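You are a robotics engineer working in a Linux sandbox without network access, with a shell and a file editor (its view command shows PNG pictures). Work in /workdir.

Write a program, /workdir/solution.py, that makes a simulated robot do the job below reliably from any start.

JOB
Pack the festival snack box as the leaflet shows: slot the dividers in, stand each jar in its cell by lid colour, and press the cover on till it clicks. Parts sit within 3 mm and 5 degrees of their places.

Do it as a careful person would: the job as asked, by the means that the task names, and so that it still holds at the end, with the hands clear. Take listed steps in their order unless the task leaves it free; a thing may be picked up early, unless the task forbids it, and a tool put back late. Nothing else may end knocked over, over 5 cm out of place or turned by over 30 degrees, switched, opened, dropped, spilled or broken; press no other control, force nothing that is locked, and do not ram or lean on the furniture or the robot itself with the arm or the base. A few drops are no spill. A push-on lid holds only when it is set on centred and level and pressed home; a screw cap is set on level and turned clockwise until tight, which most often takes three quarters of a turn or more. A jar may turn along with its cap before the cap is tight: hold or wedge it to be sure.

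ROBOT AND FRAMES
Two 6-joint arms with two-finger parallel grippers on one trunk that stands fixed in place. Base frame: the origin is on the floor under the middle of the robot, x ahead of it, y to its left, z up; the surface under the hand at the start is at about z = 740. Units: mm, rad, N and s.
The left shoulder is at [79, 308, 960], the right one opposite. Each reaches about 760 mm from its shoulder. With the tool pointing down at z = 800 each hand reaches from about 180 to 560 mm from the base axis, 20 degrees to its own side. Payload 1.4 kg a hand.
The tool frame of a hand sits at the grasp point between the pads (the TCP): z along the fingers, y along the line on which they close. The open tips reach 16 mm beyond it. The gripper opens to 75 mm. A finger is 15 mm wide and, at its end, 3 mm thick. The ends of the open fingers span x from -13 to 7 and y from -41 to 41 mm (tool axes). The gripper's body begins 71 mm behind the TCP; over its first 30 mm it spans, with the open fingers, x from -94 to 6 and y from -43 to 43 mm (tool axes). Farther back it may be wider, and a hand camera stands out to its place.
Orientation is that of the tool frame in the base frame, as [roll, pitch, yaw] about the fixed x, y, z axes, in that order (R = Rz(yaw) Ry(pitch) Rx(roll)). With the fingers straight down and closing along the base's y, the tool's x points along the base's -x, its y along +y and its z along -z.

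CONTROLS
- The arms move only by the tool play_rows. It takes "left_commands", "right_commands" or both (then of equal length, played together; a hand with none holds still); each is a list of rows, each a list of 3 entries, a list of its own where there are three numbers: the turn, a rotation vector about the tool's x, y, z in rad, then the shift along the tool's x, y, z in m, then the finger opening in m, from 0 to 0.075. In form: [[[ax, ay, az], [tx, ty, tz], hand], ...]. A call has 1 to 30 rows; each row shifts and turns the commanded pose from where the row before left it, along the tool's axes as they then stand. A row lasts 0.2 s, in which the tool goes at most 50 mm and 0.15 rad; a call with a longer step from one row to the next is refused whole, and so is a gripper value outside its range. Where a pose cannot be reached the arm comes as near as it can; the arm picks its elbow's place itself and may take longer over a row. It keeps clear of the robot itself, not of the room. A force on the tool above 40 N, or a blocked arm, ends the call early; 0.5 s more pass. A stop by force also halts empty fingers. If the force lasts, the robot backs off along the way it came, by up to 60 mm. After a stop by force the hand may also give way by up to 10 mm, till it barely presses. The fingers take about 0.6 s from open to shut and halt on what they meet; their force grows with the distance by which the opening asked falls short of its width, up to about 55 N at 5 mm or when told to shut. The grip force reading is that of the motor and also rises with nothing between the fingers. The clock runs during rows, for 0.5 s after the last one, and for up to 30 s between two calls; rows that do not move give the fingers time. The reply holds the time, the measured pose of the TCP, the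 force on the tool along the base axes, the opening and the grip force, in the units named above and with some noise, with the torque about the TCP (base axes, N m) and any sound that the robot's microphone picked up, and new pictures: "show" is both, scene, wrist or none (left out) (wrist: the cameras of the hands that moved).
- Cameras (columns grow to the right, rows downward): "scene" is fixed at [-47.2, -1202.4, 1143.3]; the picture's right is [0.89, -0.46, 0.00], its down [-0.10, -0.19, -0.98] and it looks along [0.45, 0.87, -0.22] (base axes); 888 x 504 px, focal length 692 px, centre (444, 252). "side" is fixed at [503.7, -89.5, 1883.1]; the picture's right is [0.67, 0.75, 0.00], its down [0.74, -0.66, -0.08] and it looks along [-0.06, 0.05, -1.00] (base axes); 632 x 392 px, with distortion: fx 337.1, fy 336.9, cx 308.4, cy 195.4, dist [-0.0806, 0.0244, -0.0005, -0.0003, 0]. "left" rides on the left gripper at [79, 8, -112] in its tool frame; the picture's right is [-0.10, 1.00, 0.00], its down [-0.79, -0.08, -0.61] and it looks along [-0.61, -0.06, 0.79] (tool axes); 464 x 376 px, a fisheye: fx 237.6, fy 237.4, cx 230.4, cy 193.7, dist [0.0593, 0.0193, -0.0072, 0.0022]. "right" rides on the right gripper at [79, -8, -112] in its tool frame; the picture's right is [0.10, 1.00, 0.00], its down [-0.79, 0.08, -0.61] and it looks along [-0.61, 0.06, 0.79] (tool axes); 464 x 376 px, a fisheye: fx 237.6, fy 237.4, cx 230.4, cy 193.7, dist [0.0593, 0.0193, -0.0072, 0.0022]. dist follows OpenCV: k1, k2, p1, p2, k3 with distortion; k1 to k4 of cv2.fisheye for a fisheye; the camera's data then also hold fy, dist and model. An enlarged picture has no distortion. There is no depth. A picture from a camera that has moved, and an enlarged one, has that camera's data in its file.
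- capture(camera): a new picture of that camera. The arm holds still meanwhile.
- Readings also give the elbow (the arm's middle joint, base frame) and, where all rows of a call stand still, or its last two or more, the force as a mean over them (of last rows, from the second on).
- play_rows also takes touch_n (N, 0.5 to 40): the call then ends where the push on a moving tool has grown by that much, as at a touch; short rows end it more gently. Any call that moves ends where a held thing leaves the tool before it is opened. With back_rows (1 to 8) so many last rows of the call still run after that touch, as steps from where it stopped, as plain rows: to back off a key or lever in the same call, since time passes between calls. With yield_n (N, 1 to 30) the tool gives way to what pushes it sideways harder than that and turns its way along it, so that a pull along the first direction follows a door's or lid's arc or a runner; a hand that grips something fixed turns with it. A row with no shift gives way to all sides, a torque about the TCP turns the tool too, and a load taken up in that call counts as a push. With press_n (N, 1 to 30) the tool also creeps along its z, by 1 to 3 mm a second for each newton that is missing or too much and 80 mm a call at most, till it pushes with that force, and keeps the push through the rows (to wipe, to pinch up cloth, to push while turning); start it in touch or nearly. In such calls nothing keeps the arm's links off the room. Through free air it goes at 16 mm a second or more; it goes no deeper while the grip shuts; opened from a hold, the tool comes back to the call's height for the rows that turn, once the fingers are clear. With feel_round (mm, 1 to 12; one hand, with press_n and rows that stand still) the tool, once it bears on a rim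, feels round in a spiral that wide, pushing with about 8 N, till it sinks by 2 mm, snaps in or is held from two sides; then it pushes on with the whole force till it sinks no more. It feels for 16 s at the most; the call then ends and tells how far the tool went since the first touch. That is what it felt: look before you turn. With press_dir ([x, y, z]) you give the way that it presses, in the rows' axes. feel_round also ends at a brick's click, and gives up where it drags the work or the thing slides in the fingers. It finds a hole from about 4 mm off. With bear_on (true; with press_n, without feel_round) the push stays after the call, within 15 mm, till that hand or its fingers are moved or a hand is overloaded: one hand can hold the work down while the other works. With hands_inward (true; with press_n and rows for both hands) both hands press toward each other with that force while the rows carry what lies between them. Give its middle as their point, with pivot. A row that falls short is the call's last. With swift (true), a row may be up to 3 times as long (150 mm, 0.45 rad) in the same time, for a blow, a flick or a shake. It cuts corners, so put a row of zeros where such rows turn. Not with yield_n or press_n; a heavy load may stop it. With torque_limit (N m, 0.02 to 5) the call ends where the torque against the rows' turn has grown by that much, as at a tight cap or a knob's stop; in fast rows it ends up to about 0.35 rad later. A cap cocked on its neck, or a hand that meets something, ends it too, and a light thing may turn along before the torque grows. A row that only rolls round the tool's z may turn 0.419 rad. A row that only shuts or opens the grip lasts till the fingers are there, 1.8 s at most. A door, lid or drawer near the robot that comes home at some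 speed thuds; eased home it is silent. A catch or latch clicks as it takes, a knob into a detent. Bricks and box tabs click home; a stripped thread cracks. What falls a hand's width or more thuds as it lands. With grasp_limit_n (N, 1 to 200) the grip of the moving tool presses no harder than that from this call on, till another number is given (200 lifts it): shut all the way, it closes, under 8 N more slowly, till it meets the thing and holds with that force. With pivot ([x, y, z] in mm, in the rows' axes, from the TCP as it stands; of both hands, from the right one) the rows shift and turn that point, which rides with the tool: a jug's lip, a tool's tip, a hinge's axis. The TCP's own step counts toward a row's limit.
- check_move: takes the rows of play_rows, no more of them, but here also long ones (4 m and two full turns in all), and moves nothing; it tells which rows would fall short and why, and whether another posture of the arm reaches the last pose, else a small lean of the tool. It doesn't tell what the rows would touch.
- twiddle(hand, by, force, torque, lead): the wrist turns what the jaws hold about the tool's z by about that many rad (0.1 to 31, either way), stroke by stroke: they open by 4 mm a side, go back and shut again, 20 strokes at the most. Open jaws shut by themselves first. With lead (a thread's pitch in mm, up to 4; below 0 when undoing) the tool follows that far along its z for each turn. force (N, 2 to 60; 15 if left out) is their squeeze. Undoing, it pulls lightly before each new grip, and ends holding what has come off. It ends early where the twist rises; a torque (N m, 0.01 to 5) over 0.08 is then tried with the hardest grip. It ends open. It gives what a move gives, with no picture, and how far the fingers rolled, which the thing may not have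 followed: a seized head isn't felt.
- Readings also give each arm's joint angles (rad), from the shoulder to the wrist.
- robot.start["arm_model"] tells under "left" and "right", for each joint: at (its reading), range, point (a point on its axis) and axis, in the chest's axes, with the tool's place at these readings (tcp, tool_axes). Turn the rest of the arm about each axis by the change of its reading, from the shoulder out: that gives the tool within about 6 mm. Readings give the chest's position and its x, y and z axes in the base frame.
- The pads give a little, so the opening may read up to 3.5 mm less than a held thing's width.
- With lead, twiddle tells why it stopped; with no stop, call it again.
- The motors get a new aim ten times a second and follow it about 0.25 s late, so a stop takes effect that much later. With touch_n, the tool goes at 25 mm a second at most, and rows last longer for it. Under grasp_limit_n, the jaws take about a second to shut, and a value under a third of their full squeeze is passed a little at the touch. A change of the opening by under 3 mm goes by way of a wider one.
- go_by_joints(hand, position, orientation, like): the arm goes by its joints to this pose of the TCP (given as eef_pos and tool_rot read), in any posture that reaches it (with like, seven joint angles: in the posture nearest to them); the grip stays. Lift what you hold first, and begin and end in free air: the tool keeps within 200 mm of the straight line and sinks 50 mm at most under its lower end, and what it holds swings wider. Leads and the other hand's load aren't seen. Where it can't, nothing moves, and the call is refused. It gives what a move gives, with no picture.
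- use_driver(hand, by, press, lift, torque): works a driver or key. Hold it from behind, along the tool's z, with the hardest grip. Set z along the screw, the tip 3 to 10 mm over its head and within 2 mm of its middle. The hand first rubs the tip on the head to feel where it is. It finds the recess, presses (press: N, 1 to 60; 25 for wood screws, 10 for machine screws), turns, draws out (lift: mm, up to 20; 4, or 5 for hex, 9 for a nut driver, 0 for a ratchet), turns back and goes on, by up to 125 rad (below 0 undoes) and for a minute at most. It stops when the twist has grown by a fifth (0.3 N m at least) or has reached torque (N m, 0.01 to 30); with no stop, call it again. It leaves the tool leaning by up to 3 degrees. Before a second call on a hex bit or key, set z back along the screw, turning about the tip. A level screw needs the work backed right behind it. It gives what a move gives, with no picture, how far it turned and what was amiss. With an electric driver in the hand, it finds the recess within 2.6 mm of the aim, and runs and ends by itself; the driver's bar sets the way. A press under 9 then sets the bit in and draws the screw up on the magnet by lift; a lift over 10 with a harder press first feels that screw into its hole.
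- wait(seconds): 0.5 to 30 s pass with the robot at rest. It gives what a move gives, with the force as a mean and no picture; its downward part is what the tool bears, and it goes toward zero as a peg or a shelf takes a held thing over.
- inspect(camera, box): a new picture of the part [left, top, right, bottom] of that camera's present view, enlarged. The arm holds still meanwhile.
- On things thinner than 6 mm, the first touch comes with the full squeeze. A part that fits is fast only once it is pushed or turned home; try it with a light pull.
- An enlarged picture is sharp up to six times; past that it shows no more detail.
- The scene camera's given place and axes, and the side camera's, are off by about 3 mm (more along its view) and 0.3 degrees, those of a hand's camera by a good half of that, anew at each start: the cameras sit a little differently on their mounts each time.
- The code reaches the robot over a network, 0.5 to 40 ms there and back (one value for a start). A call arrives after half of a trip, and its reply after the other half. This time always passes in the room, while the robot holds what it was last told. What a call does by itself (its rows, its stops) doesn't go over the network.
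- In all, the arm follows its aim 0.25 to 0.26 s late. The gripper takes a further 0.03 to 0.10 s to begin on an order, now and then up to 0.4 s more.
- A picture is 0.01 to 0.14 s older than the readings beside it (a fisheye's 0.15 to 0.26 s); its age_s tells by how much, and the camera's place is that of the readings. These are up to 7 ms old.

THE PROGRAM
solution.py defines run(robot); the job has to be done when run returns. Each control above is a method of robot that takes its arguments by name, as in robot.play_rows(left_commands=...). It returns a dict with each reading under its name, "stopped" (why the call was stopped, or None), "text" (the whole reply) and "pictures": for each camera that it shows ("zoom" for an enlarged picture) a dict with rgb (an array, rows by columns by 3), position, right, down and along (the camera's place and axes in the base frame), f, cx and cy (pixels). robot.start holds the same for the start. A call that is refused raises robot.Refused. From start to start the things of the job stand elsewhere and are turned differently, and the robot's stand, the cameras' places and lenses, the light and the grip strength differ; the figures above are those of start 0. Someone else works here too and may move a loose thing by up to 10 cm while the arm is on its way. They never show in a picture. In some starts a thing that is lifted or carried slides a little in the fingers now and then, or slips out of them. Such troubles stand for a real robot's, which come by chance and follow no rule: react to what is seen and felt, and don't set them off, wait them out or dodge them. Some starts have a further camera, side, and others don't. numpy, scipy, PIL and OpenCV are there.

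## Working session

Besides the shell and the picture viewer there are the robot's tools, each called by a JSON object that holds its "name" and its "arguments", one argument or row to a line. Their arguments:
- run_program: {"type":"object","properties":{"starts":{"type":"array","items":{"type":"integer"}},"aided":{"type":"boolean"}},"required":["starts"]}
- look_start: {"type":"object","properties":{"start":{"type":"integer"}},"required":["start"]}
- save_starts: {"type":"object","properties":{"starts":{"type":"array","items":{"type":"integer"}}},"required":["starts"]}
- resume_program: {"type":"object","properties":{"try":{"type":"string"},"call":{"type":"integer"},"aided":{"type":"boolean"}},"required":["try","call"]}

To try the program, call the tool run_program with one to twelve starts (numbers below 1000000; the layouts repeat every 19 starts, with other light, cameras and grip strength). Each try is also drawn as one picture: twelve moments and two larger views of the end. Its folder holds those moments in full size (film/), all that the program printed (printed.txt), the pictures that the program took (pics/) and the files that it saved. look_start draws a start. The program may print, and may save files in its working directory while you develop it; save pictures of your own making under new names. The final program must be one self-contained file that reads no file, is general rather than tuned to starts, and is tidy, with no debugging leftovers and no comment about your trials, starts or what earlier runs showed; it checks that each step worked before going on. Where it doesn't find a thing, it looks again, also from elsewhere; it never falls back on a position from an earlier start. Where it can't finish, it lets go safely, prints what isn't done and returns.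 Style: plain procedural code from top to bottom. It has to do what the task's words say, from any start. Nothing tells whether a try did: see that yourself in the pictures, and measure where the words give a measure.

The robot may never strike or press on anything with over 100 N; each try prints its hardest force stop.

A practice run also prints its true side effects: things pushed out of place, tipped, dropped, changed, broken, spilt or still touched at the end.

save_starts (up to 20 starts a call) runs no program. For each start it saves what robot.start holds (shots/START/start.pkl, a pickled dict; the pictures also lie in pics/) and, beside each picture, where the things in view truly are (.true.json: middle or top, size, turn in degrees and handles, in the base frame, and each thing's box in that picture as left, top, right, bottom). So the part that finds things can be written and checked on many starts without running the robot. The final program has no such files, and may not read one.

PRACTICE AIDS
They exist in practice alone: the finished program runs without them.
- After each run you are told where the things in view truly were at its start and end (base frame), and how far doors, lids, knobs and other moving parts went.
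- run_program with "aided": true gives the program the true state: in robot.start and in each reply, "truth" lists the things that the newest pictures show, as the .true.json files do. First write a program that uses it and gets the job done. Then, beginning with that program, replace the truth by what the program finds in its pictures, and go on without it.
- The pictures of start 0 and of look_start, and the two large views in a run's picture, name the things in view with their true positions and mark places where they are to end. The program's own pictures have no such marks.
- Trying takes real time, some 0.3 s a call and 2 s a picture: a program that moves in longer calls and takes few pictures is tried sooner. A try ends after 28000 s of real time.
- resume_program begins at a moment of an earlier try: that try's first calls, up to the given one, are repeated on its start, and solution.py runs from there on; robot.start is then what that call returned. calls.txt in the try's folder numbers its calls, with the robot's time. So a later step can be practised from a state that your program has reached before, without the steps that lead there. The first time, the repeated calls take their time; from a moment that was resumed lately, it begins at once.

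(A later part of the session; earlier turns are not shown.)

View /workdir/my/c207.png

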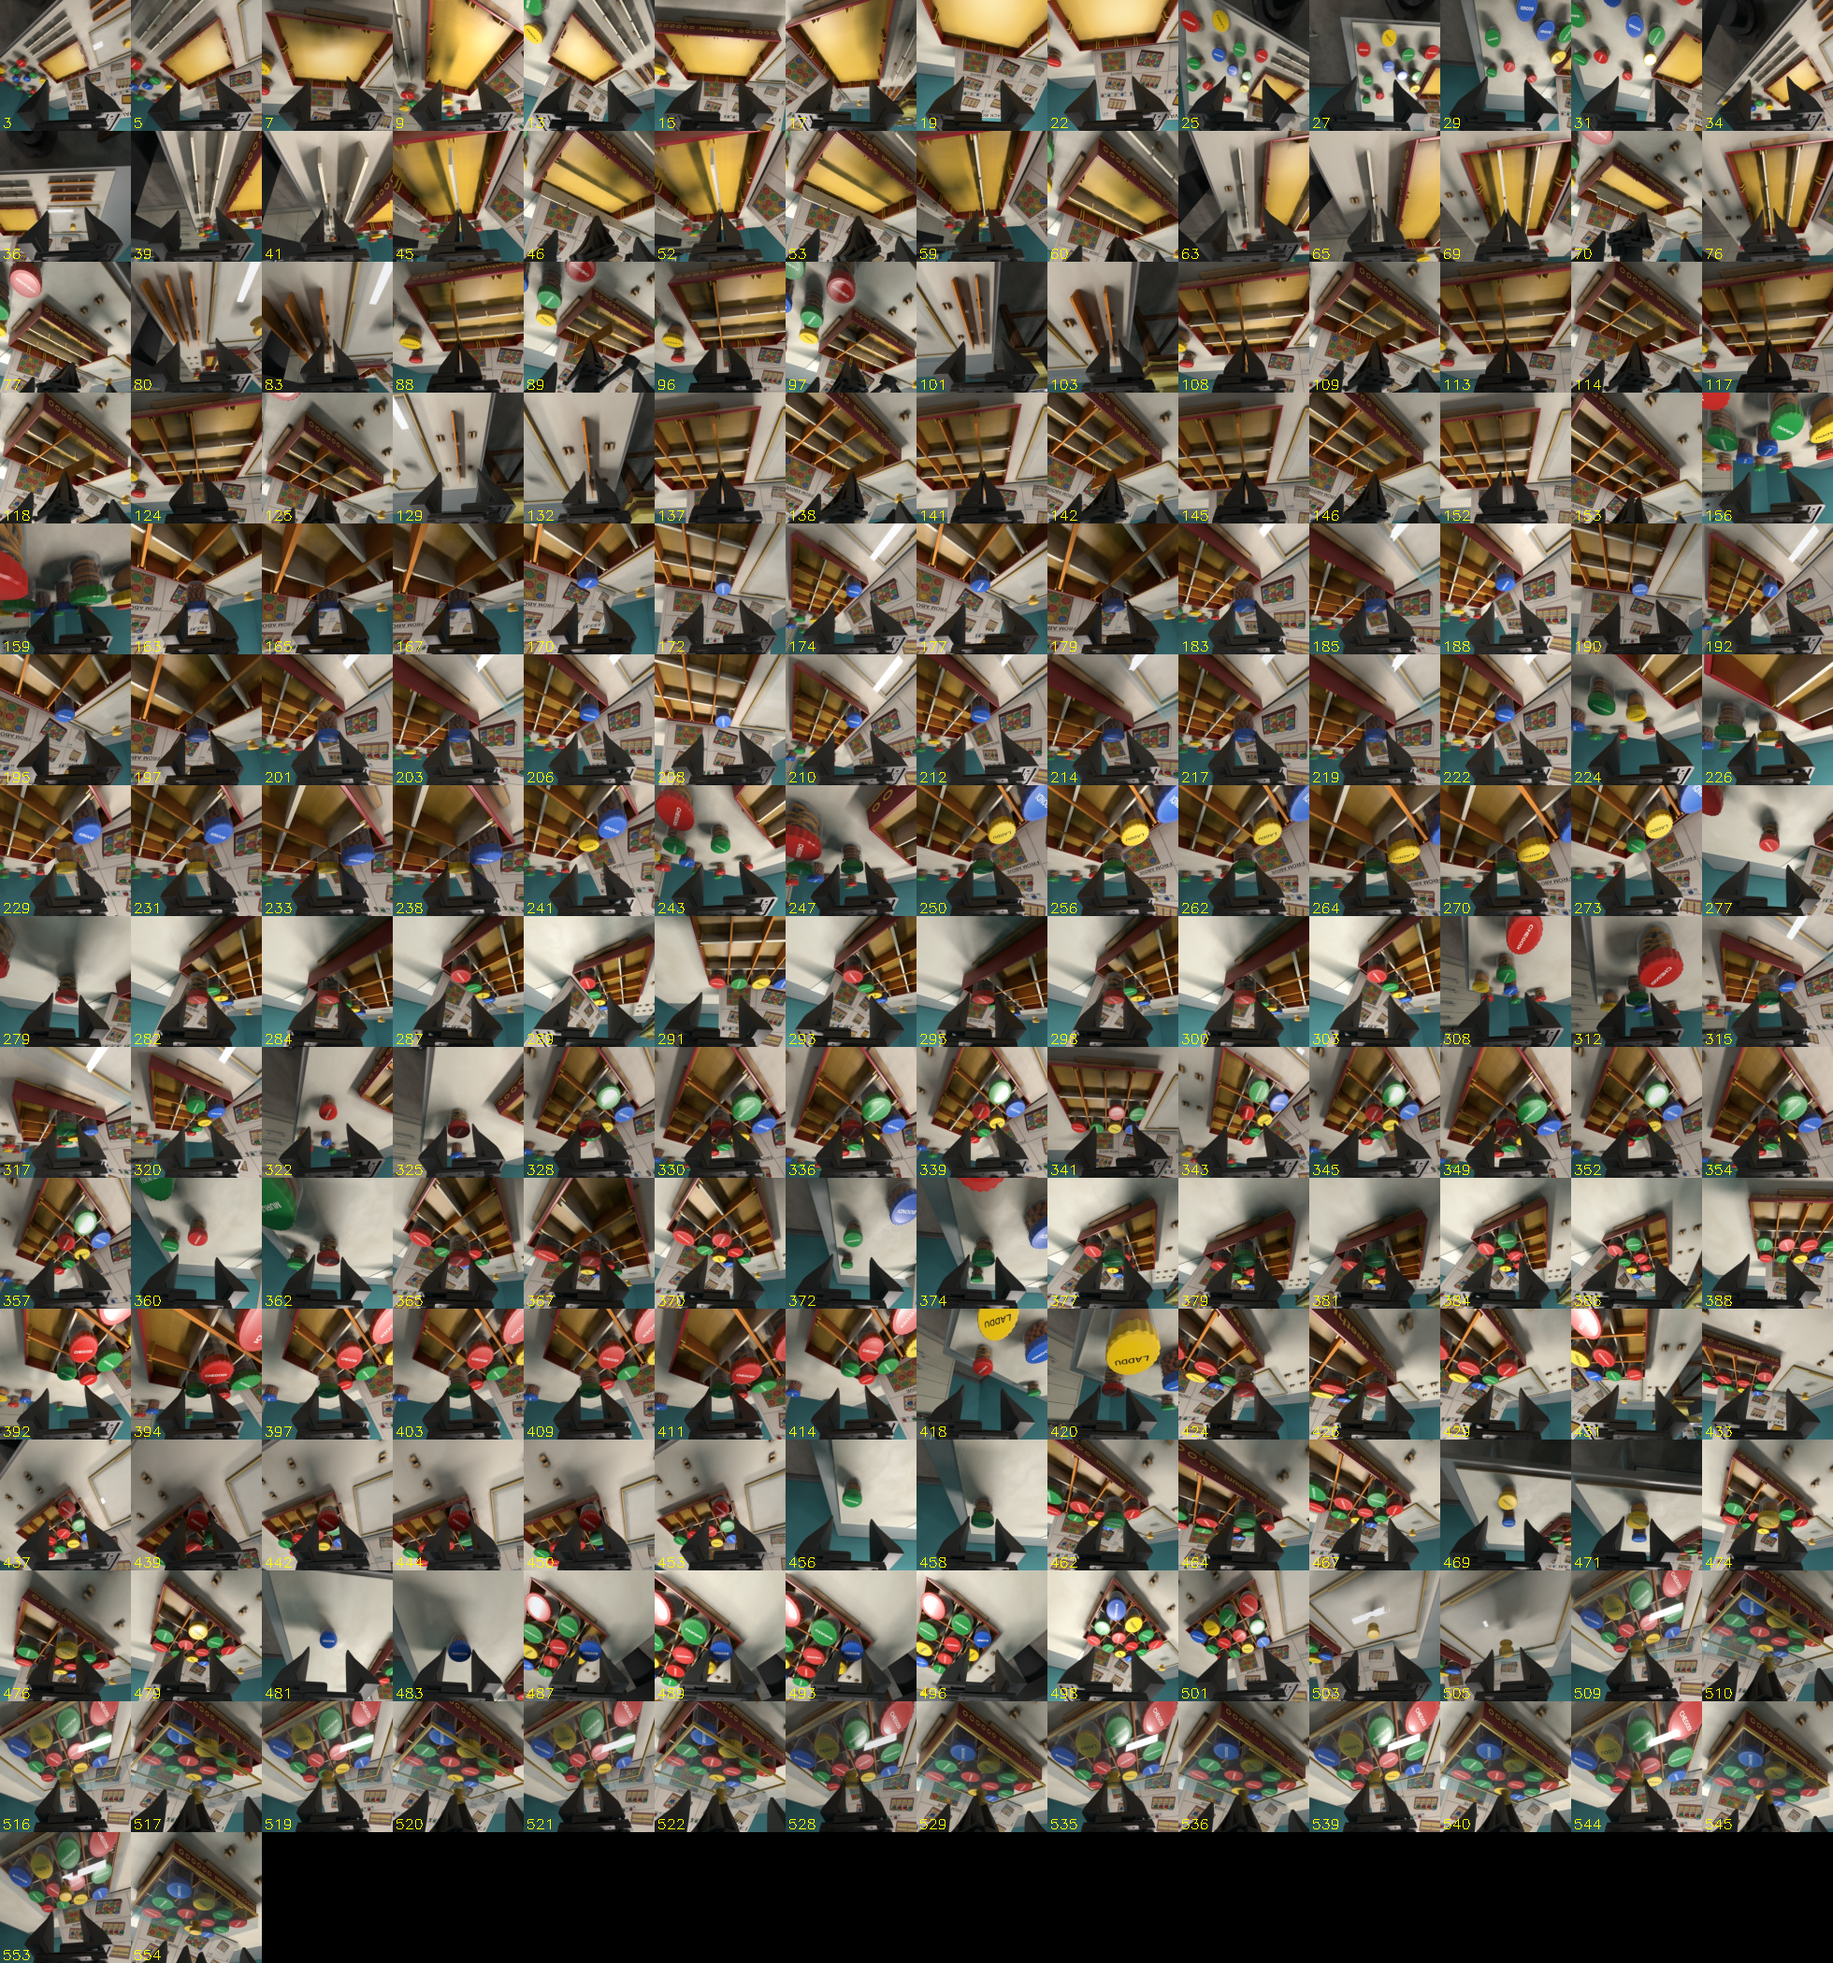

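```bash
cd /workdir && md5sum solution.py runs/046_start194/solution.py runs/047_start217/solution.py && wc -l solution.py && grep -nE "open\(|imread|imwrite|pickle|truth|DEV|np\.load|\.save" solution.py; grep -n "^import\|^from\|print(" solution.py
```

```text
646d6e811bf2149e2e8912d41b0b28d7  solution.py
646d6e811bf2149e2e8912d41b0b28d7  runs/046_start194/solution.py
646d6e811bf2149e2e8912d41b0b28d7  runs/047_start217/solution.py
1793 solution.py
6:import contextlib
7:import itertools
9:import cv2
10:import numpy as np
11:from scipy.linalg import block_diag
12:from scipy.ndimage import correlate1d
13:from scipy.spatial import ConvexHull
14:from scipy.spatial.transform import Rotation
1793:    print('Not done: ' + '; '.join(not_done) + '.' if not_done else 'The box is packed and its cover has clicked.')
```

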